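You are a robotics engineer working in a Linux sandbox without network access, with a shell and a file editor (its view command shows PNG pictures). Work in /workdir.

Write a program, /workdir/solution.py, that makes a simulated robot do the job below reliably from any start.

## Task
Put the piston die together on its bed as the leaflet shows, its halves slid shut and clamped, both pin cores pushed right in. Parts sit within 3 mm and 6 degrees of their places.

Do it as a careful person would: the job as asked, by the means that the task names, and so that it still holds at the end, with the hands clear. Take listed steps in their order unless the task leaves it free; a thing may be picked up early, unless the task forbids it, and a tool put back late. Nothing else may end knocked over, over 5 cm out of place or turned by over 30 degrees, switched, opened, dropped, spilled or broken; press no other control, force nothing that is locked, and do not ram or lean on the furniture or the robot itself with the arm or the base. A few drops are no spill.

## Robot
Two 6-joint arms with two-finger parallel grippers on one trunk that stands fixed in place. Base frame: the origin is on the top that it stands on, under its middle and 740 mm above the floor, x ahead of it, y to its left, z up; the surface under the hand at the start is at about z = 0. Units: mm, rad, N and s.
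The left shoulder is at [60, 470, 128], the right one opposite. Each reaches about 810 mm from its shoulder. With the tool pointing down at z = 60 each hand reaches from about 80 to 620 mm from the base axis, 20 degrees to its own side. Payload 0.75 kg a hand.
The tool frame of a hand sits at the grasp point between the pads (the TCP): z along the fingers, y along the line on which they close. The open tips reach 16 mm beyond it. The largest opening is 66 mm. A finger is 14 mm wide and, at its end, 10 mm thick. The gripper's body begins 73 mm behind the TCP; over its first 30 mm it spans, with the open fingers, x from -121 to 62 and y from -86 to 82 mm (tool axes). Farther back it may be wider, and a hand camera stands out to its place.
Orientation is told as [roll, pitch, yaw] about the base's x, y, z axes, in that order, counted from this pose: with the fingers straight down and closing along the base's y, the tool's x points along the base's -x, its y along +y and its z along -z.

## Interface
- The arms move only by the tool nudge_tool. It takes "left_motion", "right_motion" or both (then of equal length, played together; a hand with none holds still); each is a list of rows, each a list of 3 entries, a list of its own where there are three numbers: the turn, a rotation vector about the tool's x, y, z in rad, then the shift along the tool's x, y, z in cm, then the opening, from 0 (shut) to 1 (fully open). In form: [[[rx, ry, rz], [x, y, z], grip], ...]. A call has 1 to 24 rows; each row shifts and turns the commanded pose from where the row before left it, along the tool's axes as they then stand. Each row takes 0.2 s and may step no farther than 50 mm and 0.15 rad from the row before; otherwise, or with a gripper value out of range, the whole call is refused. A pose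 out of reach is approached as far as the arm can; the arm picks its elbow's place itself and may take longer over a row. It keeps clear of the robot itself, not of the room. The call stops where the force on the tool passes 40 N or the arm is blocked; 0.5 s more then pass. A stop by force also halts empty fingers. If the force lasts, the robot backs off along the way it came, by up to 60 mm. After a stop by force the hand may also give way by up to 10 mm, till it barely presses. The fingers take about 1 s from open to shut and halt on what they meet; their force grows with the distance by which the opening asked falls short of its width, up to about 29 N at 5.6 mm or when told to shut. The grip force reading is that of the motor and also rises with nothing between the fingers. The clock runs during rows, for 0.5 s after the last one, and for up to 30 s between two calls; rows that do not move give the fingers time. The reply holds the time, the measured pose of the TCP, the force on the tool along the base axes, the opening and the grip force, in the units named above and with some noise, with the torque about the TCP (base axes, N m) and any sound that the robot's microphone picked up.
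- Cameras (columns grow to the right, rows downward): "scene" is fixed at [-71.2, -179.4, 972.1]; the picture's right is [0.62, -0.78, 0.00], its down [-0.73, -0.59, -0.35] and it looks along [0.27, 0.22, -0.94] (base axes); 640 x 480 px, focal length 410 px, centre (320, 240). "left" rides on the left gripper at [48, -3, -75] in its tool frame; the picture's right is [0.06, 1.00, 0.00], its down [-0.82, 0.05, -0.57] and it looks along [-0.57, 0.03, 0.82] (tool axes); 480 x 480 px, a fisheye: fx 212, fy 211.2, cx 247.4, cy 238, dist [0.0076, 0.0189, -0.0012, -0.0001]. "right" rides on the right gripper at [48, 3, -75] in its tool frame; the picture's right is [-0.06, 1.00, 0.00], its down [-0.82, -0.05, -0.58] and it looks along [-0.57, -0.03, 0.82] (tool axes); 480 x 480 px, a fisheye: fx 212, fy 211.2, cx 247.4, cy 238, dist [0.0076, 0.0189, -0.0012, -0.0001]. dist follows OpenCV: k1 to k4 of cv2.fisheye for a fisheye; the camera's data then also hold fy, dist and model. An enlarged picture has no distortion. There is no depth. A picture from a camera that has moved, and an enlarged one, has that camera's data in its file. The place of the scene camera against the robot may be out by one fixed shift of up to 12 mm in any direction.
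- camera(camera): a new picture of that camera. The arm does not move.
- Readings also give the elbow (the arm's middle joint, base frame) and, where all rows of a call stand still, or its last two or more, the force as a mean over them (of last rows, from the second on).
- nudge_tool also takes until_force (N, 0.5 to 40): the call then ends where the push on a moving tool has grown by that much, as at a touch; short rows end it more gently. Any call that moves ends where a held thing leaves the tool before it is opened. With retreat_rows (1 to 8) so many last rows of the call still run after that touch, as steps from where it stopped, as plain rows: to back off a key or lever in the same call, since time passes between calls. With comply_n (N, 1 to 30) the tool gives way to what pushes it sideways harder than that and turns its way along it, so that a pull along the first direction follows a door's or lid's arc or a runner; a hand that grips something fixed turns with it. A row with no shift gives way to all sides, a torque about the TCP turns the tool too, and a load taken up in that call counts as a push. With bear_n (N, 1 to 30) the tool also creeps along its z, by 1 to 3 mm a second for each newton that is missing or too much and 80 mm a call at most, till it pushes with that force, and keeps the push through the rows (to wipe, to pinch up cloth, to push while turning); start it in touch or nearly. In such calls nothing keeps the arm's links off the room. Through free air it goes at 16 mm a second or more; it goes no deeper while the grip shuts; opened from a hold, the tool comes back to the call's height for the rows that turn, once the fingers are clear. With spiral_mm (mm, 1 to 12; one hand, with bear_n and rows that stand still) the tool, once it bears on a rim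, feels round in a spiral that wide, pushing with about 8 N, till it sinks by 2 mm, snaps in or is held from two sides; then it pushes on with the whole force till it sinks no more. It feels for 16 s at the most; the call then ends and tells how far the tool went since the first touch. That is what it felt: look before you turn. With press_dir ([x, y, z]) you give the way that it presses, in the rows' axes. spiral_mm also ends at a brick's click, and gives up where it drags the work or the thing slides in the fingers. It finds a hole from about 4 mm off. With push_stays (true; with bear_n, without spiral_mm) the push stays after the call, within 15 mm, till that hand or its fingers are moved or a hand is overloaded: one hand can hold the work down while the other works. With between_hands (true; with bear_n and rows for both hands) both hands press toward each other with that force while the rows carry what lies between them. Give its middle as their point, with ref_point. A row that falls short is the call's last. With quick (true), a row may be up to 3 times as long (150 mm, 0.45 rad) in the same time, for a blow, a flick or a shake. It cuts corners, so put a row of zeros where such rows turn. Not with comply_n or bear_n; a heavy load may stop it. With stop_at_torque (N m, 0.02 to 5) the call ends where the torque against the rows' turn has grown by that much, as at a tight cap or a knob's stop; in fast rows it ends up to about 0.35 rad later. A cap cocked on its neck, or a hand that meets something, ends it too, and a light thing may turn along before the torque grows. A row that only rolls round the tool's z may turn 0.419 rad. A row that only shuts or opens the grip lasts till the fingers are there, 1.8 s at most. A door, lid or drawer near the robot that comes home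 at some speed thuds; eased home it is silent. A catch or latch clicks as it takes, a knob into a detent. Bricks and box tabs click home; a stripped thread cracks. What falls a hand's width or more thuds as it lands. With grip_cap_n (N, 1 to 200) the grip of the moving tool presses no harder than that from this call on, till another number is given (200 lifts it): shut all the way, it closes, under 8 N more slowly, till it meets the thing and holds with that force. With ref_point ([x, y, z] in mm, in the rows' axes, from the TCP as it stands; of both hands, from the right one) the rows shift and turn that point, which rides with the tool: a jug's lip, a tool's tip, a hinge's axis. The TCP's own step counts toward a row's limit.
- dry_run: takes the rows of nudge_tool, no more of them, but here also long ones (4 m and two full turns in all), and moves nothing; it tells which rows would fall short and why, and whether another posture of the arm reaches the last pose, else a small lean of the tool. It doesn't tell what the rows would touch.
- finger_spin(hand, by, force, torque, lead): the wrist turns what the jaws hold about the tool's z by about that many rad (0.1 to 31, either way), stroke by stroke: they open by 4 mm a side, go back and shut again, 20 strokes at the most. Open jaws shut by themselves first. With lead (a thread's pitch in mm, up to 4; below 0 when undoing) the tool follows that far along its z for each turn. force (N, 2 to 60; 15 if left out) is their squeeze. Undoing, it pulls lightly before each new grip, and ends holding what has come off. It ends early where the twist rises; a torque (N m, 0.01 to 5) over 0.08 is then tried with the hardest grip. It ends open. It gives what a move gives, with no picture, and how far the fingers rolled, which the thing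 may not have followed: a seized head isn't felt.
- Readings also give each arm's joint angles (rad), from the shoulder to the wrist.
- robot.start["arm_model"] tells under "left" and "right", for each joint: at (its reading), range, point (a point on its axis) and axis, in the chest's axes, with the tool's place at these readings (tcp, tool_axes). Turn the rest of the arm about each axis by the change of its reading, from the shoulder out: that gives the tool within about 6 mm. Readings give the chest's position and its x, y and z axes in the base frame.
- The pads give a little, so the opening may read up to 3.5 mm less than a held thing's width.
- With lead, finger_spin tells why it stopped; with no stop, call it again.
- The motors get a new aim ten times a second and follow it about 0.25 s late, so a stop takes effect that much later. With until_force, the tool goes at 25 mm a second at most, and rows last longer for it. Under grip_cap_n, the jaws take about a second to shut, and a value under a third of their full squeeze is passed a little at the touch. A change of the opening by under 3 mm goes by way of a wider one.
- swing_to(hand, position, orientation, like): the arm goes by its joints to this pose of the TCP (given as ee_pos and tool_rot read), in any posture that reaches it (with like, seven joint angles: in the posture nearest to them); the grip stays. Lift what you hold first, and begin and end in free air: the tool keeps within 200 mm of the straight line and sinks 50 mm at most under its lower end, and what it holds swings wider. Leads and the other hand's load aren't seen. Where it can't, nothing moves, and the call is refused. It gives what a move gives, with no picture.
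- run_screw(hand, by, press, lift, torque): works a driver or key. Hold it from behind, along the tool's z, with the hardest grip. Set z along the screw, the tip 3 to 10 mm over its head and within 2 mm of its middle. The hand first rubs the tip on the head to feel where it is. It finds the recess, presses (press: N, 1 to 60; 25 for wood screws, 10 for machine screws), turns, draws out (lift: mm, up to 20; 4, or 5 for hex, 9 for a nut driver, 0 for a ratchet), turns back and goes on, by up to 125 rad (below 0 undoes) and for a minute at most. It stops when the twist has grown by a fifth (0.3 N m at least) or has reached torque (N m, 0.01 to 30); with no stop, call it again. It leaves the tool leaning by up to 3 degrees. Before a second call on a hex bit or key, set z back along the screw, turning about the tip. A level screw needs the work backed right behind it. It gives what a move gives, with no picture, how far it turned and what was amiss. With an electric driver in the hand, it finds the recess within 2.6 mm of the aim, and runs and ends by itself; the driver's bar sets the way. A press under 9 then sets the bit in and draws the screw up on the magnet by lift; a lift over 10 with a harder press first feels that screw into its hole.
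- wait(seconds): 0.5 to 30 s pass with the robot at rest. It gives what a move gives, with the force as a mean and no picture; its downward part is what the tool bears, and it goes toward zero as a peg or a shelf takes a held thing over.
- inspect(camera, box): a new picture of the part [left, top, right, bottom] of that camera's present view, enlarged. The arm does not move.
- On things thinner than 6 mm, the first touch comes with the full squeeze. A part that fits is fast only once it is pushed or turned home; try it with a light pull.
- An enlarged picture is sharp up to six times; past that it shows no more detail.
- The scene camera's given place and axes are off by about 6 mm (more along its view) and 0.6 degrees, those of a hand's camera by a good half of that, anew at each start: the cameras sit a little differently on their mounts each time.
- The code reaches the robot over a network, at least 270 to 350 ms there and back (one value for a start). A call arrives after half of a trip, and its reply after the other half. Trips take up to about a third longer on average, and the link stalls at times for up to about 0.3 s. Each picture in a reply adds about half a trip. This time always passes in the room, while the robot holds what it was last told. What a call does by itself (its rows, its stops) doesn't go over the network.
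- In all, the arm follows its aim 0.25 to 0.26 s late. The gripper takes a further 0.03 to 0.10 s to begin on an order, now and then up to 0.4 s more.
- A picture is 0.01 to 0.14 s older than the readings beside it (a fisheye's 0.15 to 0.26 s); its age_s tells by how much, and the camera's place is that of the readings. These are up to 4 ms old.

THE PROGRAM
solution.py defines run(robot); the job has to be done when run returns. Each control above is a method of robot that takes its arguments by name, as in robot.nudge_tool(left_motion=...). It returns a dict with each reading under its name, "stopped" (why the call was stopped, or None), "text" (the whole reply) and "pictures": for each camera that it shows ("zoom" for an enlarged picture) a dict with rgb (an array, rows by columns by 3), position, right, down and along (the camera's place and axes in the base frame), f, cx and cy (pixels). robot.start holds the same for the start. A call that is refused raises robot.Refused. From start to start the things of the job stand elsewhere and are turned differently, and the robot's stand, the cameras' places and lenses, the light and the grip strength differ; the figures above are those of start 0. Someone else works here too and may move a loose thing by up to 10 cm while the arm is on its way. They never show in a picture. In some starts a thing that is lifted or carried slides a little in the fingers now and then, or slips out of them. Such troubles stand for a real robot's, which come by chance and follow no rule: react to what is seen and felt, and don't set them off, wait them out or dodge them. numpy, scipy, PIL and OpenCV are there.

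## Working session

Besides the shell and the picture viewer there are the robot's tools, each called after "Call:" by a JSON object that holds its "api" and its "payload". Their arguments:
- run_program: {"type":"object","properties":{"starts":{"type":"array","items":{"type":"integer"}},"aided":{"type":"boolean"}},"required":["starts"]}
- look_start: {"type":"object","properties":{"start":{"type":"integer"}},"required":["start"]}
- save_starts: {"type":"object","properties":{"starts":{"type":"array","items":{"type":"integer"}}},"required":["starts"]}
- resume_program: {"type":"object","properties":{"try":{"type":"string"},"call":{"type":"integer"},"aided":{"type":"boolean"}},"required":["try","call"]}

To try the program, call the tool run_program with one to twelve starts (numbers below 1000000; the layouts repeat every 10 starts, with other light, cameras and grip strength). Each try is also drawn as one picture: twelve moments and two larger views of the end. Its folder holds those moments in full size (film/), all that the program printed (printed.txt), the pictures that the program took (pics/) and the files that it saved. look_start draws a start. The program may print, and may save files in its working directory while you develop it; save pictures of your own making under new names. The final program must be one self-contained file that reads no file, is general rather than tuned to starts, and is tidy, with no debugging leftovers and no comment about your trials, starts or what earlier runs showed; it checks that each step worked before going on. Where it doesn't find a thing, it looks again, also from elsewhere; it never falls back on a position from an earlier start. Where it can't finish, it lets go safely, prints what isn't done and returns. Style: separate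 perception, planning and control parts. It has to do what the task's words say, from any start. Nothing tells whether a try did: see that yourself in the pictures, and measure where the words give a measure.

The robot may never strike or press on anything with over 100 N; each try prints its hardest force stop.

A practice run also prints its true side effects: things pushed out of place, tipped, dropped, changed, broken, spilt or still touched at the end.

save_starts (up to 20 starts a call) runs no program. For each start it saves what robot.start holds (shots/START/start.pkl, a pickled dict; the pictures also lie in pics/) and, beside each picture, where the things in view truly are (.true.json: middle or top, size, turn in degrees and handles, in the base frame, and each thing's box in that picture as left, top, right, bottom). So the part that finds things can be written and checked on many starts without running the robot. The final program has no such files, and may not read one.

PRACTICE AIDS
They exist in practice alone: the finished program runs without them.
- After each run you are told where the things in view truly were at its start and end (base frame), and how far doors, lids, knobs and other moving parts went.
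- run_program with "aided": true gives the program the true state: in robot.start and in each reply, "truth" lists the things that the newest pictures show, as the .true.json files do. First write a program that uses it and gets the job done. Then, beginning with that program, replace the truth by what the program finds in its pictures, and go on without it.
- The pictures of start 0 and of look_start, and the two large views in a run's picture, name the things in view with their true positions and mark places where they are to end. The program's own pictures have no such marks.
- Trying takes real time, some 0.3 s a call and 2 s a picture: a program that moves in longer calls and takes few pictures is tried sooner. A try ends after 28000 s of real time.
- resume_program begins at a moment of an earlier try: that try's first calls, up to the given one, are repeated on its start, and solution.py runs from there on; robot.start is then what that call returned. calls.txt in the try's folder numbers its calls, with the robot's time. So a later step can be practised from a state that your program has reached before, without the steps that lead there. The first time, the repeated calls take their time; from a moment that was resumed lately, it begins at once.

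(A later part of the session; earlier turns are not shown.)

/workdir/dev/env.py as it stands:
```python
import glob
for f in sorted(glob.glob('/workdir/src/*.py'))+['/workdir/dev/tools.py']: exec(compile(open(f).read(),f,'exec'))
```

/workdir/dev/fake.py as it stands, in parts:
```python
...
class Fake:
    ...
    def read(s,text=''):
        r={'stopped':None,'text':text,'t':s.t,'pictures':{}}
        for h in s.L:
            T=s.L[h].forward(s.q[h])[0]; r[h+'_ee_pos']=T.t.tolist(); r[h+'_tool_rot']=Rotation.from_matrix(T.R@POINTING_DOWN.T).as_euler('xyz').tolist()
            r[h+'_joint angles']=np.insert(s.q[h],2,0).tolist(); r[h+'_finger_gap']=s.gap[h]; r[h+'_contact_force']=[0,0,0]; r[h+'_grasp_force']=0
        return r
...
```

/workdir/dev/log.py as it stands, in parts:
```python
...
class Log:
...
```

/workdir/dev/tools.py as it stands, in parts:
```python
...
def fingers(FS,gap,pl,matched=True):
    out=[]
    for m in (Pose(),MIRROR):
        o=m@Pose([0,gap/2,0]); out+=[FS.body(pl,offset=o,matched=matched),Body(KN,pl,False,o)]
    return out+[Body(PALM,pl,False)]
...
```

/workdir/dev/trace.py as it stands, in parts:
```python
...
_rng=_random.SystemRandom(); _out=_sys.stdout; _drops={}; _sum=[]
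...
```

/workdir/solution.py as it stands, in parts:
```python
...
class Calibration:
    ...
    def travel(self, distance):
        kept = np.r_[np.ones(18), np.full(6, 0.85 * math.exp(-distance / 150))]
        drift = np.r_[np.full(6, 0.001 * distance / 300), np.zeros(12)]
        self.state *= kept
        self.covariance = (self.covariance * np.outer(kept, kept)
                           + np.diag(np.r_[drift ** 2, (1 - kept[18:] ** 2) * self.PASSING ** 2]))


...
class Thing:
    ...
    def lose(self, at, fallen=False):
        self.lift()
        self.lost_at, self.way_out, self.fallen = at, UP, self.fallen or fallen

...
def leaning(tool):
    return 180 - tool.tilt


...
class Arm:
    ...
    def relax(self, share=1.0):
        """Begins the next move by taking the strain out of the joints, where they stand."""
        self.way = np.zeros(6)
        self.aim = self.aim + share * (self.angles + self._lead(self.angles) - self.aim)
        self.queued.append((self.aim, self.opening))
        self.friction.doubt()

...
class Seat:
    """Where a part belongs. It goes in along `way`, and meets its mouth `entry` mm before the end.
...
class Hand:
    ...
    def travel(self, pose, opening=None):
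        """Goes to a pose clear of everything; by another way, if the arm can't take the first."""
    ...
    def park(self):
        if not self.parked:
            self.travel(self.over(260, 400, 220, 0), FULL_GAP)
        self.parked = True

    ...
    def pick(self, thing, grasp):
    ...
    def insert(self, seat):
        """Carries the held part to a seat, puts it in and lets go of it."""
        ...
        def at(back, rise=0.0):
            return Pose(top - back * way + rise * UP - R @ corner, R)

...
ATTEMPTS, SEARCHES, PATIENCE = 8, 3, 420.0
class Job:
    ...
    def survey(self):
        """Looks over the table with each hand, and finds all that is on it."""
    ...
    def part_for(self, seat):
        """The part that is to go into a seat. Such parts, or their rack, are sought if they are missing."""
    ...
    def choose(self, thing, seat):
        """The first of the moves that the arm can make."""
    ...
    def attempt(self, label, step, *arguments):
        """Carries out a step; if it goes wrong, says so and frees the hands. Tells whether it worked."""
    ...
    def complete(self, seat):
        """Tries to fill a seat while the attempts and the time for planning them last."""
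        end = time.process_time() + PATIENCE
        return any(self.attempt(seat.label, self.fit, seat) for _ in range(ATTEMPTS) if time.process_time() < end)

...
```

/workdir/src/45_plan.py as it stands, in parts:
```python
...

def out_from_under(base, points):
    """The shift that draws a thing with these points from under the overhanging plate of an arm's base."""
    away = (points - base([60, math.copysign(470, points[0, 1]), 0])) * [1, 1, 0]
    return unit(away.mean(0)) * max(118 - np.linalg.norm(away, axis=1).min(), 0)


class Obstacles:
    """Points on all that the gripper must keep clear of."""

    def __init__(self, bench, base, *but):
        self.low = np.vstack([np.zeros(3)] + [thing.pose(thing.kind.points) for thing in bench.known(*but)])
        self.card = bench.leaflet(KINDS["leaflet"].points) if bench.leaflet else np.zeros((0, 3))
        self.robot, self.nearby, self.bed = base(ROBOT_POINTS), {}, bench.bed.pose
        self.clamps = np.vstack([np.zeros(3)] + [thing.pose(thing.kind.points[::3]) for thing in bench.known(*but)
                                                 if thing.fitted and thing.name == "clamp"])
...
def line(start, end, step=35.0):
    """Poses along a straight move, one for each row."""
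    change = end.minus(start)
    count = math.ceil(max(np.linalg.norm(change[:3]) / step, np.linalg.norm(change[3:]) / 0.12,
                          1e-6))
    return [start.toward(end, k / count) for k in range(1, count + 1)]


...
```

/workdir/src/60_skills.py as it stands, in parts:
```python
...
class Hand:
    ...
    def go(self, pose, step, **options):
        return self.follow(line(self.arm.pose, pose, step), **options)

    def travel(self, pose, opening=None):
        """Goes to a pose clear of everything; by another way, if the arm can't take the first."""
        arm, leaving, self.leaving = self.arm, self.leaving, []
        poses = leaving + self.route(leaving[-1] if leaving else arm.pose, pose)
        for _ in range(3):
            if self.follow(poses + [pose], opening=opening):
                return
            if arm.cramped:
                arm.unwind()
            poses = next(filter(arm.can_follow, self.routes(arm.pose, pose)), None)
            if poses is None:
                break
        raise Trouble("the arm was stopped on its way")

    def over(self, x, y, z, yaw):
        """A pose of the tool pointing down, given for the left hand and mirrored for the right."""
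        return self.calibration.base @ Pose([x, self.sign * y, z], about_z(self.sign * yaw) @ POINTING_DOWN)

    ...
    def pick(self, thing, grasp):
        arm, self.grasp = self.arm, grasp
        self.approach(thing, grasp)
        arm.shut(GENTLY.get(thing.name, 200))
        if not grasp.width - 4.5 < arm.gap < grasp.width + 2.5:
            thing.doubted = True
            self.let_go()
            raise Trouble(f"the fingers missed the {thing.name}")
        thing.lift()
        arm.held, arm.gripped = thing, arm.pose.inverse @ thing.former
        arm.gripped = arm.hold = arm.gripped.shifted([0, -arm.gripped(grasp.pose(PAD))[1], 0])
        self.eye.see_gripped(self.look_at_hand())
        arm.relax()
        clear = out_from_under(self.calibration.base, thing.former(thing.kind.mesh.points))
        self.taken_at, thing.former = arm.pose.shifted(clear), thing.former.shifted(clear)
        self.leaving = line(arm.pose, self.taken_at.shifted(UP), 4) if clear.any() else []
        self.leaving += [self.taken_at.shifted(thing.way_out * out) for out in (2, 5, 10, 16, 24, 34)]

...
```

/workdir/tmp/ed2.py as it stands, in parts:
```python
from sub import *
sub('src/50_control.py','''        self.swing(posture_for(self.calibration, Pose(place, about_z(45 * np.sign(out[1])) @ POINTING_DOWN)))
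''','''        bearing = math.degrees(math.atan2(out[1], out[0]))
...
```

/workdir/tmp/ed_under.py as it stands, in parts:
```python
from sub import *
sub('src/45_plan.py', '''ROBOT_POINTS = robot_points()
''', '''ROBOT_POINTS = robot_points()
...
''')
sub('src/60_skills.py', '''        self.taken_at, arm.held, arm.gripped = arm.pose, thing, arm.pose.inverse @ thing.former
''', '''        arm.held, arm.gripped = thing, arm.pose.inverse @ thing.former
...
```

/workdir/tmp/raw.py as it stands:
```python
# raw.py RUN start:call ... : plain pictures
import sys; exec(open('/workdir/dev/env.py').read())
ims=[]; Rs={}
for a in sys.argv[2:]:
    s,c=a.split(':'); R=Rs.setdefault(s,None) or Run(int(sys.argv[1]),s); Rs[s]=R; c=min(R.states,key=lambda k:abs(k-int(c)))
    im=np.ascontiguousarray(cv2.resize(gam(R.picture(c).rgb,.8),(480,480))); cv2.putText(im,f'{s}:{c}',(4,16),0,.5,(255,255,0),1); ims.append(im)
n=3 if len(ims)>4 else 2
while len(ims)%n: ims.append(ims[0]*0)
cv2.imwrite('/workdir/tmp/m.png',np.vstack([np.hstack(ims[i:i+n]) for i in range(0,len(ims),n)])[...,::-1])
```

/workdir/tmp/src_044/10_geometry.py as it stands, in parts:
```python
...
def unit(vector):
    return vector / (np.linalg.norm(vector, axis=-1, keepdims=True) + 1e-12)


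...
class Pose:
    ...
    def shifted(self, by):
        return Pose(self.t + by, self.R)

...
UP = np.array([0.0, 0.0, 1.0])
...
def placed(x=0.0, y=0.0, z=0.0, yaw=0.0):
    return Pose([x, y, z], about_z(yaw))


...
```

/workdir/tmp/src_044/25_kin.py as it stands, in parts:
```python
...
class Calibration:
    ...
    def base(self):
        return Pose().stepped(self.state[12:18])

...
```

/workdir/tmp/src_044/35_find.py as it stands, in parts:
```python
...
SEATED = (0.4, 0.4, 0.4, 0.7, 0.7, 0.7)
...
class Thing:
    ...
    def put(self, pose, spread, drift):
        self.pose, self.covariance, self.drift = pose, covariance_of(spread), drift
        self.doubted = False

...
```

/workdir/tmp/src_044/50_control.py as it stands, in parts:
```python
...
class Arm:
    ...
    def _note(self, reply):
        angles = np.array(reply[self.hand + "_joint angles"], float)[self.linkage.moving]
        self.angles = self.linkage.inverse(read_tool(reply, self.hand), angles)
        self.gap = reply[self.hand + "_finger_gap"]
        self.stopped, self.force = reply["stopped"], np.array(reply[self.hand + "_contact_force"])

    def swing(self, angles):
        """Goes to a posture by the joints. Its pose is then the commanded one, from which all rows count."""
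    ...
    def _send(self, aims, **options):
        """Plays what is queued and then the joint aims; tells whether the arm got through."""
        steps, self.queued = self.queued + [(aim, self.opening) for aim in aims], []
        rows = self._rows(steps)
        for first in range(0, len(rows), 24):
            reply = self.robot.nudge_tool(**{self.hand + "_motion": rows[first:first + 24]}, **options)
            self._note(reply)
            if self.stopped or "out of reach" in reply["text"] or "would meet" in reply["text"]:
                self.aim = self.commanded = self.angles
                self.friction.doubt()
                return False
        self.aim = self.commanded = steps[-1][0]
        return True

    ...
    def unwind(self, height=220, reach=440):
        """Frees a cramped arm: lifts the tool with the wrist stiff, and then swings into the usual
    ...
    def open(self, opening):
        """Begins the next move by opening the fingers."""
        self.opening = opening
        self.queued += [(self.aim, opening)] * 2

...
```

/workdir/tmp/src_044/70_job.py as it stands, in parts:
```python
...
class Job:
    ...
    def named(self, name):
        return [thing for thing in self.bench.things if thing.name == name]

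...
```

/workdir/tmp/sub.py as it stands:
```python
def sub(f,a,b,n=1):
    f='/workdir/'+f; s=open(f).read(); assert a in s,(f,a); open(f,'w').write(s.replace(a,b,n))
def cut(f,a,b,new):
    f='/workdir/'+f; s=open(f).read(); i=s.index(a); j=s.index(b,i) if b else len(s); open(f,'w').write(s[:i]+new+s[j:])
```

View /workdir/tmp/m.png

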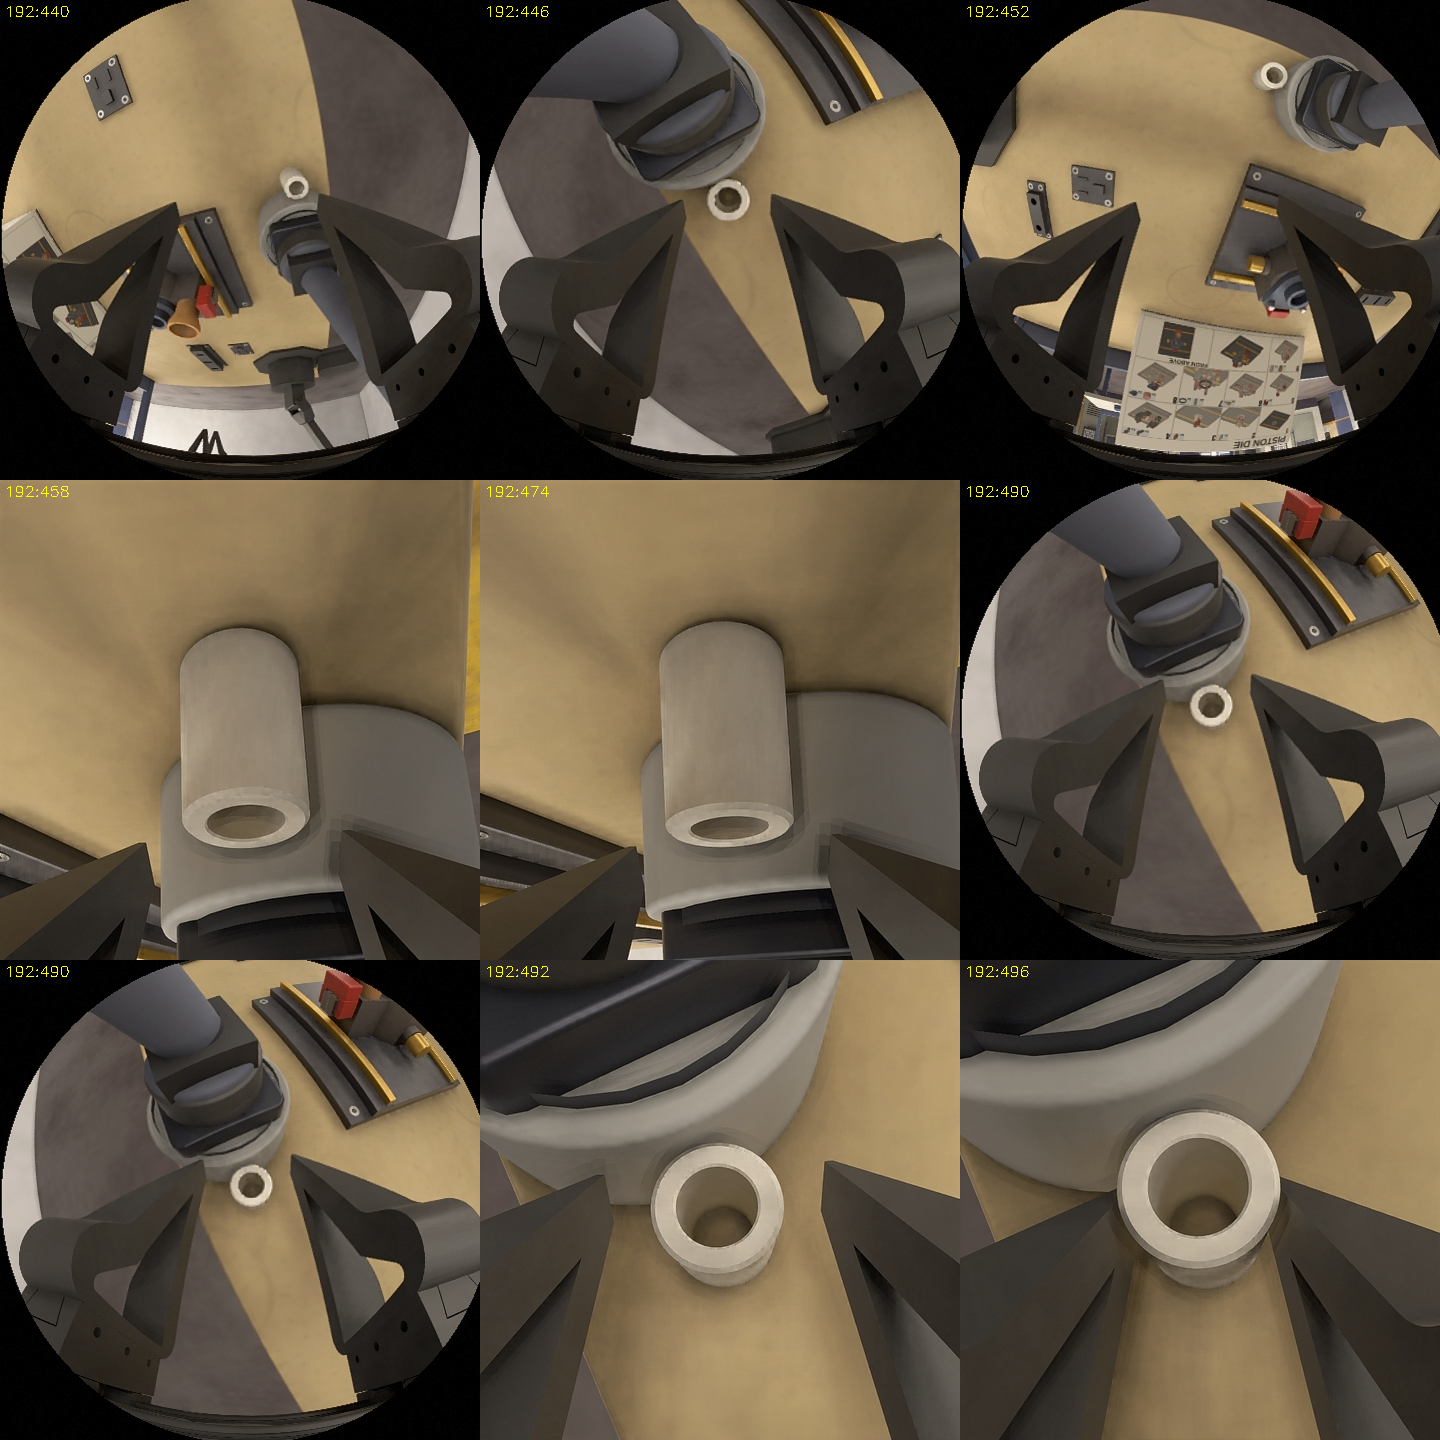

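View /workdir/runs/045_start192/film.png

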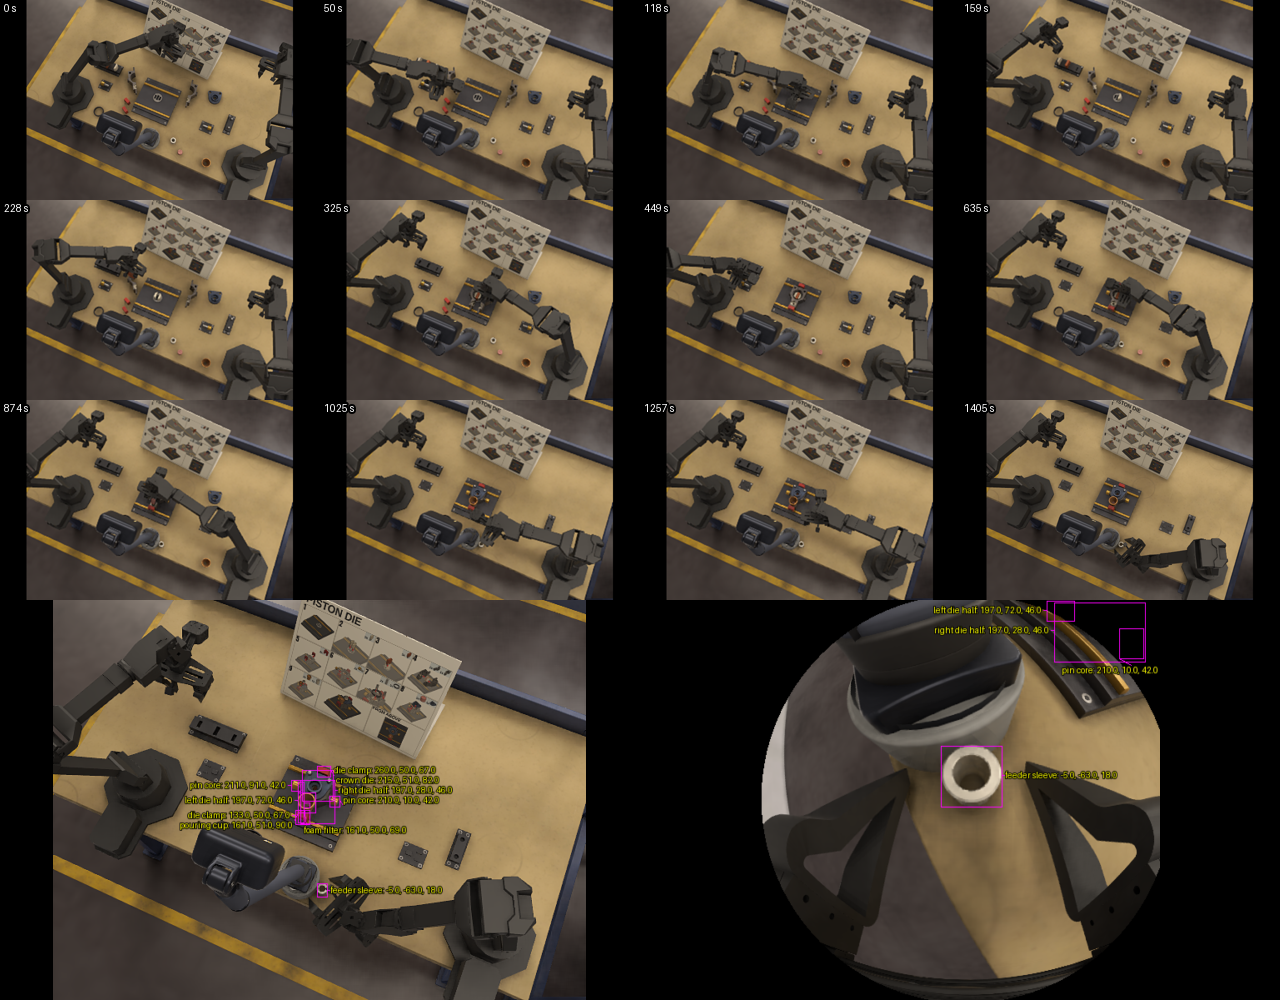

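```bash
cd /workdir; cat dev/trace.py; python tmp/raw.py 045 192:214 192:223 192:227 192:230 192:232 192:235
```

```text
# ---- development tail: trace, checkpoints, overlays
import os as _os, time as _time, traceback as _tb
np.set_printoptions(precision=2,suppress=True,linewidth=170)
RESUME=None; STOP=99; OVERLAYS=False; SKIP=(); GO_ON=False; DROPS=(); OFFSETS={}
if _os.path.exists('/workdir/dev/opts.py'): exec(open('/workdir/dev/opts.py').read())
_G=globals(); _L=None
def _calls(): return _L.base+len(_L.items)-1
def _note(self,*w): print(f'  [{_calls()}]',*[f'{x:.2f}' if isinstance(x,float) else np.array(x) if isinstance(x,tuple) else x for x in w],flush=True)
Hand.note=_note
def _overlay(ps,im):
    hit=((ps.trust>0.1)&(np.abs(ps.misses())<1.5)).any(1) if len(ps) else []
    for u,h in zip(ps.pixels(),hit):
        x,y=np.rint(u).astype(int); im[max(y,0):y+1+(not h),max(x,0):x+1]=(0,255,0) if h else (255,0,255)
_S={}
def _m(p): return (p.t,p.R)
def _dump(eye,view):
    a=eye.arm; tool=view.camera.pose@eye.calibration.camera_in_tool.inverse
    _S[_calls()]=dict(i=len(_L.items)-1,hand=a.hand,cam=_m(view.camera.pose),tool=_m(tool),gap=a.gap,things=[(eye.bench.things.index(t),t.name,_m(t.pose),t.fitted) for t in eye.bench.known()],held=a.held and (a.held.name,_m(tool@a.hold)))
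    if not OVERLAYS: return
    im=(255*(view.picture.rgb/255.)**.7).astype(np.uint8); a=eye.arm; cam=Placement(view.camera.pose); tool=cam.pose@eye.calibration.camera_in_tool.inverse
    b=[Body(t.kind.mesh,Placement(t.pose)) for t in eye.bench.known()]+gripper_bodies(Placement(tool),Pose(),a.gap,True)
    if a.held: b.append(Body(a.held.kind.mesh,Placement(tool@a.hold)))
    if eye.bench.known(): _overlay(fit([(view.picture,cam,b)],(3,),5)[0],im)
    cv2.putText(im,str(_calls()),(4,16),0,.5,(255,255,0),1); cv2.imwrite(f'ov_{_calls():04d}.png',im[...,::-1])
_look=Eye.look; _see=Eye.see_held
def _look2(self,focus=None):
    v=_look(self,focus)
    if v is None: print(f'  [{_calls()}] look failed')
    _dump(self,self.last)
    return v
def _see2(self,view,*a):
    old=self.arm.hold; anchor=self.arm.gripped; _see(self,view,*a); ok=self.arm.hold is not old; d=(self.arm.hold@Pose(old.inverse(PAD))).minus(Pose(PAD,old.R))
    if not ok or np.linalg.norm(d[:3])>.5 or np.linalg.norm(d[3:])>.02: print(f'  [{_calls()}] held',ok,'slip' if anchor is not self.arm.gripped else '',d[:3],np.degrees(d[3:]),self.arm.gap)
    _dump(self,view); return ok
Eye.look=_look2; Eye.see_held=_see2
_judge=judge
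def judge(*a,**k):
    r=_judge(*a,**k)
    if len(a)>4: print('    judge',np.array(r))
    return r
import sys as _sys, random as _random
_rng=_random.SystemRandom(); _out=_sys.stdout; _drops={}; _sum=[]
_travel=Hand.travel
def _travel2(self,pose,opening=None):
    arm=self.arm
    if arm.held and self.leaving and _drops.get(_L.tag):
        _drops[_L.tag]-=1; poses=self.leaving+self.route(self.leaving[-1],pose); self.leaving=[]; k=_rng.randint(5,max(5,len(poses)-5))
        arm.follow(poses[:k]); print(f'  [{_calls()}] DROP',arm.held.name,arm.pose(arm.hold(arm.held.kind.mesh.centre))); arm.follow(poses[k:k+2],opening=FULL_GAP if self.grasp.width>40 else self.grasp.width+20); arm.shut(200); self.follow([arm.pose])
    return _travel(self,pose,opening)
Hand.travel=_travel2
_complete=Job.complete
def _complete2(self,seat):
    n=self.seats.index(seat); t=_L.now()
    if n in SKIP: return True
    print(f'== {n} {seat.label} at call {_calls()} t={t:.0f} wall={_time.time()-_w0:.0f} cpu={_time.process_time():.0f}',flush=True); _L.tag=seat.label; d=n in DROPS; _drops[seat.label]=int(d)
    local=seat.local; seat.local=local.shifted([OFFSETS.get(n,0),0,0]); ok=_complete(self,seat); seat.local=local
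    if d or not ok or _L.now()-t>110: _sum.append(f"{n}{'d'*d}:{'ok' if ok else 'FAIL'}{_L.now()-t:.0f}")
    if not ok and GO_ON and n!=13:
        for t in [t for t in self.named(seat.name) if not t.fitted and t.fallen][:1]:
            t.fitted=True; t.name='stray'
            if t.pose is None: self.bench.things.remove(t)
        return True
    return ok
Job.complete=_complete2
_settle=Job.settle
def _settle2(self,seat):
    if seat.label not in self.occupants: return True
    print(f'== 16 last {seat.label} at call {_calls()} t={_L.now():.0f}',flush=True); return _settle(self,seat)
Job.settle=_settle2
_run=run
def run(robot):
    global _L,_w0
    _L=robot=Log(robot); robot.base=0; _w0=_time.time(); _sys.stdout=open('trace.txt','w'); print('drops',DROPS)
    try: _run(robot)
    except Exception: _tb.print_exc(file=_sys.stdout); _sum.append(_tb.format_exc()[-300:])
    finally:
        print('end',_L.now(),_time.time()-_w0,_L.wall,flush=True); _sys.stdout=_out; print(*_sum); robot.save(); _pickle.dump(_S,open('states.pkl','wb'))
```

View /workdir/tmp/m.png

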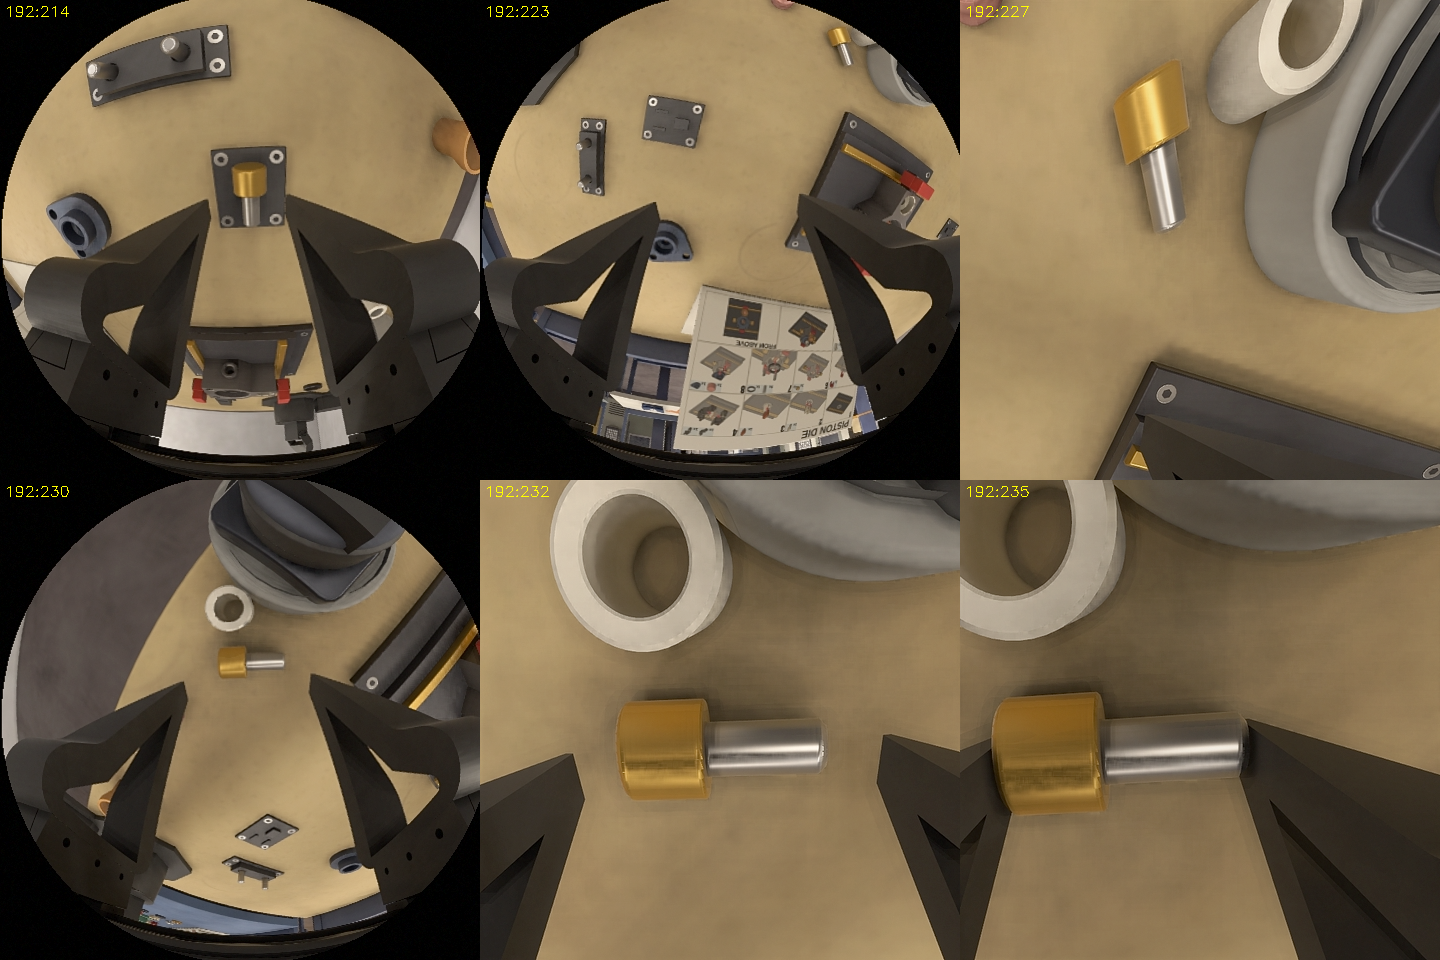

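```bash
cd /workdir; cp -r src tmp/src_045; cat > tmp/lg192.py <<'E'
exec(open('/workdir/dev/env.py').read())
import pickle
L=pickle.load(open('/workdir/runs/045_start192/log.pkl','rb'))
items=L if isinstance(L,list) else L['items'] if isinstance(L,dict) else L
for k in (495,497,498,499,500,501,503):
    it=items[k]
    print(k,str(it)[:1500]); print()
E
python tmp/lg192.py 2>&1 | cut -c1-1300; cat dev/log.py
```

```text
495 ('nudge_tool', {'right_motion': [[[0.0, 0.0, 0.0], [0.0, 0.0, 0.0], 0.0], [[0.0, 0.0, 0.0], [0.0, 0.0, 0.0], 0.0]], 'grip_cap_n': 200}, {'stopped': None, 'text': "t: 1329.5\nleft_ee_pos: [264.1, 394.9, 219.2]\nleft_tool_rot: [-0.031, -0.051, 0.107]\nleft_contact_force: [0.5, -0.5, 0.0]\nleft_mean force: [-0.08, -0.06, -0.03]\nleft_wrist_torque: [-0.01, -0.02, -0.06]\nleft_finger_gap: 65.6\nleft_grasp_force: 0.1\nleft_joint angles: [0.346, -0.51, 0.0, 2.082, 0.007, 1.51, 0.452]\nleft_elbow: [-28.0, 501.8, 417.3]\nright_ee_pos: [-32.5, -65.2, 32.3]\nright_tool_rot: [0.007, 0.736, -1.853]\nright_contact_force: [1.0, -1.7, 3.7]\nright_mean force: [-0.07, -0.6, 3.31]\nright_wrist_torque: [0.06, -0.09, -0.08]\nright_finger_gap: 24.6\nright_grasp_force: 33.2\nright_joint angles: [2.014, 0.188, 0.0, 2.264, -1.382, 0.478, -1.201]\nright_elbow: [12.2, -365.7, 411.2]\nright joints allow a turn about the tool's z of: [0.524, 0.0]\nchest position: [-0.1, 0.1, 127.9]\nchest axes: [[1.0, 0.0, 0.0], [0.0, 1.0, 0.0], [0.0, 0.0, 1.0]]", 't': 1329.5, 'left_ee_pos': [264.1, 394.9, 219.2], 'left_tool_rot': [-0.031, -0.051, 0.107], 'left_contact_force': [0.5, -0.5, 0.0], 'left_mean force': [-0.08, -0.06, -0.03], 'left_wrist_torque': [-0.01, -0.02, -0.06], 'left_finger_gap': 65.6, 'left_grasp_force

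497 ('nudge_tool', {'right_motion': [[[0.0013679195236877301, 0.00890671344807278, -0.0016353796724244989], [0.45513093242747116, -0.16365379511770844, -0.07038995726914266], 0.0], [[0.0022651903574879887, 0.011125889760984876, 0.004210013453183057], [0.6168130325044995, -0.14506507638477223, -0.26765940603270766], 0.0], [[-0.00014375192299696384, 0.000859814402993544, -6.838607952484161e-06], [0.22222632335150044, 0.005506501040663992, -0.2280323351573216], 0.0], [[-0.0002753873559425202, 0.0014271426031455263, -1.8604246923247505e-06], [0.3704135846114056, 0.010068177790506639, -0.3797841044058103], 0.0], [[-0.002488311847796039, 0.00171659436360892, 0.0022531307580014124], [0.49115755192101107, 0.12671894117994445, -0.4125132752808923], 0.0], [[-0.000611504470103881, 0.0022287927554116654, 4.543489511083363e-05], [0.592579890187747, 0.02049368346065439, -0.6059687428459753], 0.0], [[-0.0009043950231198455, 0.0027110476837355997, 0.00010085087319911746], [0.7400974985730635, 0.029337733215856154, -0.7558727695714651], 0.0], [[-0.002994502616917767, 0.0055010924862691525, 0.000996476387610662], [1.6094737259256242, 0.1067877794263243, -1.6208606186981798], 0.0], [[-0.0028520700590041934, 0.004914122621368002, 0.0006153573031936109], [1.5897703323143098, 0.08999003307626516, -1.6

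498 ('dry_run', {'right_motion': [[[-0.008192402643702502, 0.01665474231924011, 0.0020304360600884954], [4.249194866487699, 0.23921490211769642, -4.316186690907235], 0.0], [[-0.011465402811566298, -0.019014663205346793, 0.2715252098672976], [1.57048196631699, 1.20618740800395, -1.2638014508481803], 0.0], [[-0.026524758082926914, -0.035707795297317865, 0.5437982126925361], [0.8748827293554065, 2.043955699607154, 0.3110119275210181], 0.0], [[-0.029764151023519727, -0.018249339742821776, 0.5475309964120029], [1.8094191543703828, 1.3060933444376879, 0.30025367075907783], 0.0], [[-0.02491691208013286, -0.005099785903405279, 0.5506351615053546], [2.229661140397804, 0.18653345582366826, 0.27740136318758746], 0.0], [[-0.01632852996306332, 0.0008950783773081153, 0.5531258843624414], [2.0061145190938605, -0.9911669217102826, 0.24778347237788695], 0.0], [[-0.008904931071202776, -0.0002426923446218045, 0.5550244731091252], [1.1996889263931365, -1.87936734713803, 0.21691328125153433], 0.0], [[-0.006524082233935279, -0.005833538715481681, 0.5563571566746239], [0.04800666353652119, -2.2123163398532766, 0.19017411256784555], 0.0], [[-0.010798716462302719, -0.011534387699894061, 0.5571543030047247], [-1.1039638425524587, -1.8896474077929697, 0.17254989856534592], 0.0], [[-0.020538836380579368, -0

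499 ('nudge_tool', {'right_motion': [[[0.009998881868903483, 0.01829426939392555, 0.005519469777215147], [2.270771263274008, -0.43412770846944915, -1.691206384644289], 0.0], [[-0.006904569258013297, 0.005276901634410069, 0.005651110657168521], [1.5401759196237095, 0.33335280569199754, -1.356885872678157], 0.0], [[-0.0022262330231965282, 0.00482485044378077, 0.00037397082709813054], [1.423319531166888, 0.06955978254973498, -1.4531530225206013], 0.0], [[-0.0031409815931023113, 0.004339617176128735, 0.0011398998731120059], [1.4293117863789804, 0.11100571068506877, -1.4339281555443548], 0.0], [[-0.0028316966299358867, -0.019061044230721146, 0.08620537644887047], [-0.577911879300634, 0.542849564245788, 0.19638953083730826], 0.0], [[-0.002903433632162883, -0.007500066921505549, 0.0902028448589671], [0.08838449136146664, 0.3581747753629262, 0.049141113109814685], 0.0], [[-0.002903433632162796, -0.007500066921505543, 0.09020284485896699], [0.12065244530108146, 0.3485973359997363, 0.04938341618332629], 0.0], [[-0.0036229577987437326, -0.006589068880414378, 0.09043894904477945], [0.15156990445810195, 0.3373821676843944, 0.04918536519230088], 0.0], [[-0.0036229577987437703, -0.006589068880414269, 0.09043894904477945], [0.1817374178258632, 0.3221213390041132, 0.0492820157678608], 0.0], [[-0.

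500 ('dry_run', {'right_motion': [[[-0.008242164803892, 0.016599154280559934, 0.0020736502061018776], [4.240710533437766, 0.240290555891114, -4.32525056466459], 0.0], [[-0.011330092654892238, -0.01869114083801772, 0.27162091157789175], [1.5687477891250885, 1.2054797189687472, -1.2657916712244173], 0.0], [[-0.02615021769637345, -0.035174388440241004, 0.5439142503232555], [0.877315066475132, 2.0414129624015134, 0.3131331086043986], 0.0], [[-0.02936477059715008, -0.01790906972823642, 0.547590267887964], [1.8106085779312295, 1.3021082300595475, 0.302358520678203], 0.0], [[-0.02455996201547409, -0.004898311958397112, 0.5506504341153367], [2.228758872944887, 0.1819887334429211, 0.27983969700195815], 0.0], [[-0.016040277440196437, 0.0010262470472852312, 0.5531095364586268], [2.0029731130046335, -0.9950015635380935, 0.2507844505217719], 0.0], [[-0.008672471306700099, -0.00011975182988150072, 0.5549882096514952], [1.1949480019570693, -1.8813343916922434, 0.22057377205116638], 0.0], [[-0.006305415099691315, -0.005679682711895469, 0.5563117114604883], [0.042872414257178804, -2.211810265824229, 0.19445864317102207], 0.0], [[-0.01053825256863886, -0.011343229603633575, 0.557109137721702], [-1.1081449792227431, -1.886835556893179, 0.17730123695495764], 0.0], [[-0.02018493792065483, -0.01262739

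501 ('nudge_tool', {'right_motion': [[[0.010048906477179527, 0.0181623418726065, 0.005603006716666209], [2.2672257380130167, -0.4351231934140575, -1.6992650274505352], 0.0], [[-0.006884838993447283, 0.005255437351742813, 0.0056425759112312575], [1.536989015288801, 0.33184385165554053, -1.3605412130157277], 0.0], [[-0.0022393342992917324, 0.0047991475099932075, 0.0003850787303322313], [1.4200415500583916, 0.06981072539492868, -1.4563809412782234], 0.0], [[-0.0031446564289112342, 0.004313748903007175, 0.0011510471959833997], [1.4260724183814055, 0.11104260612157066, -1.4371933665882097], 0.0], [[-0.002830952788361343, -0.01889194419320429, 0.08623435263250828], [-0.5759932249622842, 0.5434400865025778, 0.19854020737024597], 0.0], [[-0.0028580804549782563, -0.0073914707936098304, 0.09022791485236335], [0.08869825509297372, 0.35791829823874693, 0.04955423156027337], 0.0], [[-0.002858080454978243, -0.007391470793609843, 0.09022791485236323], [0.12094828536274989, 0.348311779455873, 0.04978882501407611], 0.0], [[-0.0035706568815369586, -0.006491705940353969, 0.09046036087380119], [0.15187123942402253, 0.33703908741821653, 0.049578154316424164], 0.0], [[-0.0035706568815369916, -0.0064917059403539696, 0.09046036087380113], [0.18201122207357798, 0.3217498342726618, 0.04967063903467874], 0

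503 ('nudge_tool', {'right_motion': [[[0.009648109048746925, 0.019521848608102143, 0.00567241126677547], [2.6366232271378323, -0.41610758197282094, -2.0935059068643995], 0.0], [[-0.007762656468685329, 0.006424137309906219, 0.00593421038912423], [1.912976501948411, 0.3612918831072644, -1.7416290455384342], 0.0], [[-0.0031242063553160427, 0.005658900710914557, 0.0006380632728068857], [1.7888755106700287, 0.09728286860981913, -1.835980401667051], 0.0], [[-0.00022049877501095522, 0.002250525788918965, 0.0008987632066678267], [0.044983484563670115, 0.004451781320386772, -4.945600967118935e-05], 0.0], [[0.00036470313602692233, -0.010685685737131042, -0.008237003730225933], [-0.6614336620644415, 0.21458959035025807, 0.17016533193121575], 0.0], [[0.00032209401810338656, 0.0013504477080785208, -4.824397035682978e-06], [0.03840336439548011, 0.0006104289566112086, -0.023462700806821602], 0.0], [[-0.0014373786588645276, -0.010293150196694547, -0.004371640161261328], [-1.3266071739410017, -0.04250896892618403, 1.291390252978036], 0.0], [[0.001807084811320524, -0.004219216706565627, -0.00030989044216378785], [-1.0658589925488904, -0.050774110833629926, 1.0656922577429213], 0.0], [[0.005199598829218808, -0.004484666104253597, -0.004229765015050298], [-1.1490643749857974, -0.2416038136682232, 0.



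import pickle as _pickle
class Log:
    def __init__(s,robot): s.robot=robot; s.items=[('start',{},robot.start)]; s.start=robot.start; s.Refused=robot.Refused; s.tag=''; s.wall={}
    def __getattr__(s,name):
        def f(**k):
            import time; t=time.time(); r=getattr(s.robot,name)(**k); s.wall[name]=round(s.wall.get(name,0)+time.time()-t,1); r['tag']=s.tag; s.items.append((name,k,r))
            x=r.get('text','')
            if name!='dry_run' and (r.get('stopped') or 'out of reach' in x or 'would meet' in x or r.get('sound')): print(f'  [{len(s.items)-1}] !!',r.get('stopped'),r.get('sound'),' | '.join(l for l in x.split('\n') if ':' not in l[:24] or 'reach' in l or 'meet' in l)[:300])
            return r
        return f
    def now(s): return [r['t'] for _,_,r in s.items if 't' in r][-1]
    def save(s):
        pics={}; items=[]
        for i,(n,k,r) in enumerate(s.items):
            r=dict(r)
            if r.get('pictures'):
                pics[i]={c:cv2.imencode('.png',p['rgb'])[1] for c,p in r['pictures'].items()}; r['pictures']={c:{**p,'rgb':None} for c,p in r['pictures'].items()}
            items.append((n,k,r))
        _pickle.dump(items,open('log.pkl','wb')); keys=list(pics)
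        for j in range(0,len(keys),60): _pickle.dump({i:pics[i] for i in keys[j:j+60]},open(f'logpics{j//60}.pkl','wb'))
np.set_printoptions(precision=2,suppress=True,linewidth=170)
```

```bash
cd /workdir/tmp; python -c "
import pickle; S=pickle.load(open('/workdir/shots/0/start.pkl','rb')); print([k for k in S if not k.startswith(('left','right'))])"
cat > ed_bar.py <<'E'
from sub import *
cut('src/45_plan.py','def out_from_under','class Obstacles','''def way_clear(base, points):
    """The direction away from the pole or the arm's base next to a thing with these points, and how far
    it has to go that way before it can be lifted: the pole hems the gripper in, and a base's plate overhangs."""
    *axis, radius = min((0, 0, 65), (60, -470, 118), (60, 470, 118), key=lambda one: abs(one[1] - points[0, 1]))
    away = (points - base([*axis, 0])) * [1, 1, 0]
    return unit(away.mean(0)), max(radius - np.linalg.norm(away, axis=1).min(), 0)


''')
sub('src/60_skills.py','''        clear = out_from_under(self.calibration.base, thing.former(thing.kind.mesh.points))
        self.taken_at, thing.former = arm.pose.shifted(clear), thing.former.shifted(clear)
        self.leaving = line(arm.pose, self.taken_at.shifted(UP), 4) if clear.any() else []
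''','''        away, distance = way_clear(self.calibration.base, thing.former(thing.kind.mesh.points))
        self.taken_at, thing.former = arm.pose.shifted(away * distance), thing.former.shifted(away * distance)
        self.leaving = line(arm.pose, self.taken_at.shifted(UP), 4) if distance else []
''')
sub('src/60_skills.py','''            if arm.cramped:
                arm.unwind()
            poses = next''','''            if arm.barred:
                self.back_away()
            if arm.cramped:
                arm.unwind()
            poses = next''')
sub('src/60_skills.py','''    def over(self, x, y, z, yaw):''','''    def back_away(self):
        """Draws the gripper back from the robot's own body: level, or else along the fingers."""
        pose = self.arm.pose
        for way in (way_clear(self.calibration.base, pose.t[None])[0], -pose.R[:, 2]):
            if self.go(pose.shifted(20 * way + 2 * UP), 5):
                return

    def over(self, x, y, z, yaw):''')
sub('src/50_control.py','''        self.stopped, self.force = reply["stopped"], np.array(reply[self.hand + "_contact_force"])
''','''        self.stopped, self.force = reply["stopped"], np.array(reply[self.hand + "_contact_force"])
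        self.barred = "would meet" in reply["text"]
''')
sub('src/50_control.py','''if self.stopped or "out of reach" in reply["text"] or "would meet" in reply["text"]:''','''if self.stopped or self.barred or "out of reach" in reply["text"]:''')
sub('dev/trace.py','''    if n in SKIP: return True
''','''    if n<ASSUME:
        t=[t for t in self.named(seat.name) if not t.fitted][0]; t.put(seat.pose,SEATED,SEATED); t.fitted=True; return True
    if n in SKIP: return True
    if n in ELSEWHERE: seat.frame,seat.local,seat.entry,seat.enough,seat.play=Pose,placed(*ELSEWHERE[n]),2,3,2.0
''')
sub('dev/trace.py','OFFSETS={}','OFFSETS={}; ASSUME=0; ELSEWHERE={}')
E
python ed_bar.py; cd ..; grep -l "would meet" runs/0[34]*/trace.txt | while read f; do echo $f $(grep -c "would meet" $f); done; grep -h "would meet" runs/0[34]*/trace.txt | grep -o "would meet [a-z' ]*" | sort | uniq -c; sed -n 268,278p runs/045_start192/calls.txt
```

```text
['stopped', 'text', 't', 'chest position', 'chest axes', 'pictures', 'arm_model']
runs/030_start44/trace.txt 1
runs/033_start73/trace.txt 3
runs/041_start153/trace.txt 1
runs/043_start164/trace.txt 2
runs/043_start168/trace.txt 1
runs/043_start173/trace.txt 1
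runs/045_start192/trace.txt 20
     29 would meet the robot's body
268 632.2 s nudge_tool
269 634.6 s nudge_tool
270 636.7 s nudge_tool
271 640.3 s nudge_tool
272 640.7 s inspect
273 649.6 s nudge_tool
274 650.5 s dry_run
275 656.5 s nudge_tool
276 660.3 s nudge_tool
277 660.7 s camera
278 663.9 s nudge_tool
```

```bash
cd /workdir; sed -i 's/t=\[t for t in self.named(seat.name) if not t.fitted\]\[0\]; t.put(seat.pose,SEATED,SEATED); t.fitted=True; return True/t=([t for t in self.named(seat.name) if not t.fitted] or [self.bench.add(seat.name)])[0]; t.put(seat.pose,SEATED,SEATED); t.fitted=True; return True/' dev/trace.py; echo "ASSUME=9; SKIP=range(9,15); ELSEWHERE={15:(235,-125,0)}" > dev/opts.py; ./build.sh dev/log.py dev/trace.py; cat build.sh; python -c "import ast;ast.parse(open('solution.py').read())"
```

```text
#!/bin/bash
# build.sh [dev files...] : concatenates src into solution.py, then any dev tail
cd /workdir; : > solution.py
for f in src/*.py; do cat $f >> solution.py; printf '\n\n' >> solution.py; done
for f in "$@"; do cat $f >> solution.py; done
python - <<'P'
s=open('/workdir/solution.py').read().rstrip()+'\n'; open('/workdir/solution.py','w').write(s); compile(s,'solution.py','exec')
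P
```

Call:
{"api": "resume_program", "payload": {"try": "045_start192", "call": 273}}

```text
start 192: the program ran to its end; ended at 618 s after 0 calls; force stops 1, the hardest at 50 N; side effects: none; picture: runs/046_start192/film.png
truly, at the start (base frame, mm): side core middle [275.0, 421.0, 28.0], turned 90.0 degrees; side core middle [275.0, 319.0, 28.0], turned -90.0 degrees; wedge core middle [275.0, 370.0, 28.0], turned -90.0 degrees; left die half middle [237.0, 210.0, 24.0], turned -60.0 degrees; die clamp middle [85.0, 176.0, 17.0], turned -121.0 degrees; pin core middle [170.0, 336.0, 15.0], turned 0.0 degrees; dowel middle [206.0, -335.0, 19.0], turned -90.0 degrees; right die half middle [295.0, -109.0, 24.0], turned -82.0 degrees; die clamp middle [132.0, 187.0, 17.0], turned -113.0 degrees; pin core middle [170.0, -236.0, 15.0], turned 180.0 degrees; dowel middle [254.0, -335.0, 19.0], turned -90.0 degrees; ring insert middle [27.0, 300.0, 5.0], turned -85.0 degrees; crown die middle [336.0, -219.0, 12.0], turned -74.0 degrees; feeder sleeve middle [37.0, -109.0, 18.0], turned -129.0 degrees; foam filter middle [1.0, -161.0, 9.0], turned -112.0 degrees; pouring cup middle [0.0, -291.0, 20.0], turned -122.0 degrees
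truly, at the end (base frame, mm): side core middle [212.0, 54.0, 47.0], turned 90.0 degrees; side core middle [210.0, 37.0, 35.0], turned -90.0 degrees; wedge core middle [275.0, 370.0, 28.0], turned -90.0 degrees; left die half middle [237.0, 210.0, 24.0], turned -60.0 degrees; die clamp middle [85.0, 176.0, 17.0], turned -121.0 degrees; pin core middle [170.0, 336.0, 15.0], turned 0.0 degrees; right die half middle [197.0, 28.0, 46.0], turned -89.0 degrees; die clamp middle [132.0, 187.0, 17.0], turned -113.0 degrees; pin core middle [214.0, -195.0, 11.0], turned -37.0 degrees; dowel middle [254.0, -335.0, 19.0], turned -90.0 degrees; ring insert middle [27.0, 300.0, 5.0], turned -85.0 degrees; crown die middle [338.0, -218.0, 12.0], turned -74.0 degrees; feeder sleeve middle [42.0, -89.0, 18.0], turned -97.0 degrees; foam filter middle [1.0, -161.0, 9.0], turned -112.0 degrees; pouring cup middle [0.0, -291.0, 20.0], turned -122.0 degrees; leaflet middle [533.0, 50.0, 133.0], turned -96.0 degrees
art, hand)
                       ~~~~~~~~~~~^^^^^^^^^^^^^^^^^^^
  File "solution.py", line 521, in __init__
    self.mount = read_tool(start, hand).inverse @ read_camera(start["pictures"][hand])
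                                                              ~~~~~~~~~~~~~~~~~^^^^^^
KeyError: 'right'
```

```bash
cd /workdir; python - <<'E'
import sys; sys.path.insert(0,'tmp')
from sub import *
sub('dev/trace.py','''    if n in SKIP: return True
''','''    if n in SKIP: return True
    if n in SHOVE: self.attempt('shove',_shove,self,seat.name,np.array(_rng.choice(SHOVE[n])+(0.,)))
''')
sub('dev/trace.py','ASSUME=0;','ASSUME=0; SHOVE={};')
sub('dev/trace.py','''_complete=Job.complete
''','''def _shove(job,name,spot):
    seat=Seat('spot',name,Pose,placed(*spot),2,3,play=2.0); thing=job.part_for(seat); hand,grasp,goal=job.choose(thing,seat); arm=hand.arm
    print('shove to',spot,'cost',grasp.cost,'lean',leaning(goal.pose@grasp.pose),goal.label); hand.pick(thing,grasp)
    out=way_clear(hand.calibration.base,spot[None])[0]; at=lambda o,u:goal.pose.shifted(o*out+u*UP)@arm.hold.inverse
    hand.travel(at(35,25)); job.attempt('x',hand.watch); hand.go(at(35,0.5),4,touching=True); hand.go(at(0,0.5),3,touching=True)
    thing.lose(arm.pose(arm.hold(thing.kind.mesh.centre))); print('shoved to',thing.lost_at); thing.tried=[]
    arm.relax(); arm.open(grasp.release); arm.held=None; hand.go(arm.pose.shifted(-30*arm.pose.R[:,2]),4); hand.park()
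_complete=Job.complete
''')
E
cat > dev/opts.py <<'E'
SKIP=[n for n in range(16) if n not in (9,15)]; GO_ON=True; ELSEWHERE={15:(135,-150,0),9:(250,250,0)}
SHOVE={15:[(-10.,-61.),(10.,-62.),(30.,-56.),(-20.,-60.)]}
SKIP=range(15); ELSEWHERE={15:(120,-330,0)}
E
./build.sh dev/log.py dev/trace.py; OMP_NUM_THREADS=1 timeout 300 python - <<'E' 2>&1 | tail -30
import sys,os,time
exec(compile(open('/workdir/solution.py').read(),'solution.py','exec')); exec(open('/workdir/dev/truth.py').read()); exec(open('/workdir/dev/fake.py').read())
os.makedirs('/tmp/fk',exist_ok=True); os.chdir('/tmp/fk'); F=Fake(2); _w0=0; _L=robot=Log(F); robot.base=0; job=Job(robot); job.survey(); ATTEMPTS=1
print(job.complete(job.seats[15]))
E
```

```text
shove to [-10. -61.   0.] cost 19.194382342869524 lean 31.999999999999915 spot
  [24] at grasp [0.09 0.18 0.05]
  [26] look failed
  [28] look failed
shoved to [-10.12 -60.42  19.  ]
== 15 feeder sleeve at call 34 t=35 wall=1797932197 cpu=48
  [37] glimpsed feeder sleeve [-10.16 -59.     0.  ] 0.00 -0.32
  [37] found feeder sleeve [-10.16 -59.     0.  ] 0.00 -0.32
  [38] grasp right 41.94 26.10 41.00 41.00 feeder sleeve
  [45] at grasp [-0.02  0.01  0.02]
  [47] look failed
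  [47] held True  [-0.21  0.02 -0.21] [ 1.35 -0.11 -1.55] 25.99742752544857
  [52] look failed
  [54] look failed
  [54] line 6.49 [ 0.07 -0.06  0.  ] 0.00
  [55] feed -1.52 [-0.13 -0.29  0.  ] [0 0 0]
  [56] feed -4.02 [-0.27 -0.83  0.  ] [0 0 0]
    judge [0.99 0.95]
  [58] done [-0.12 -0.89 -3.66] 0.12
True
```

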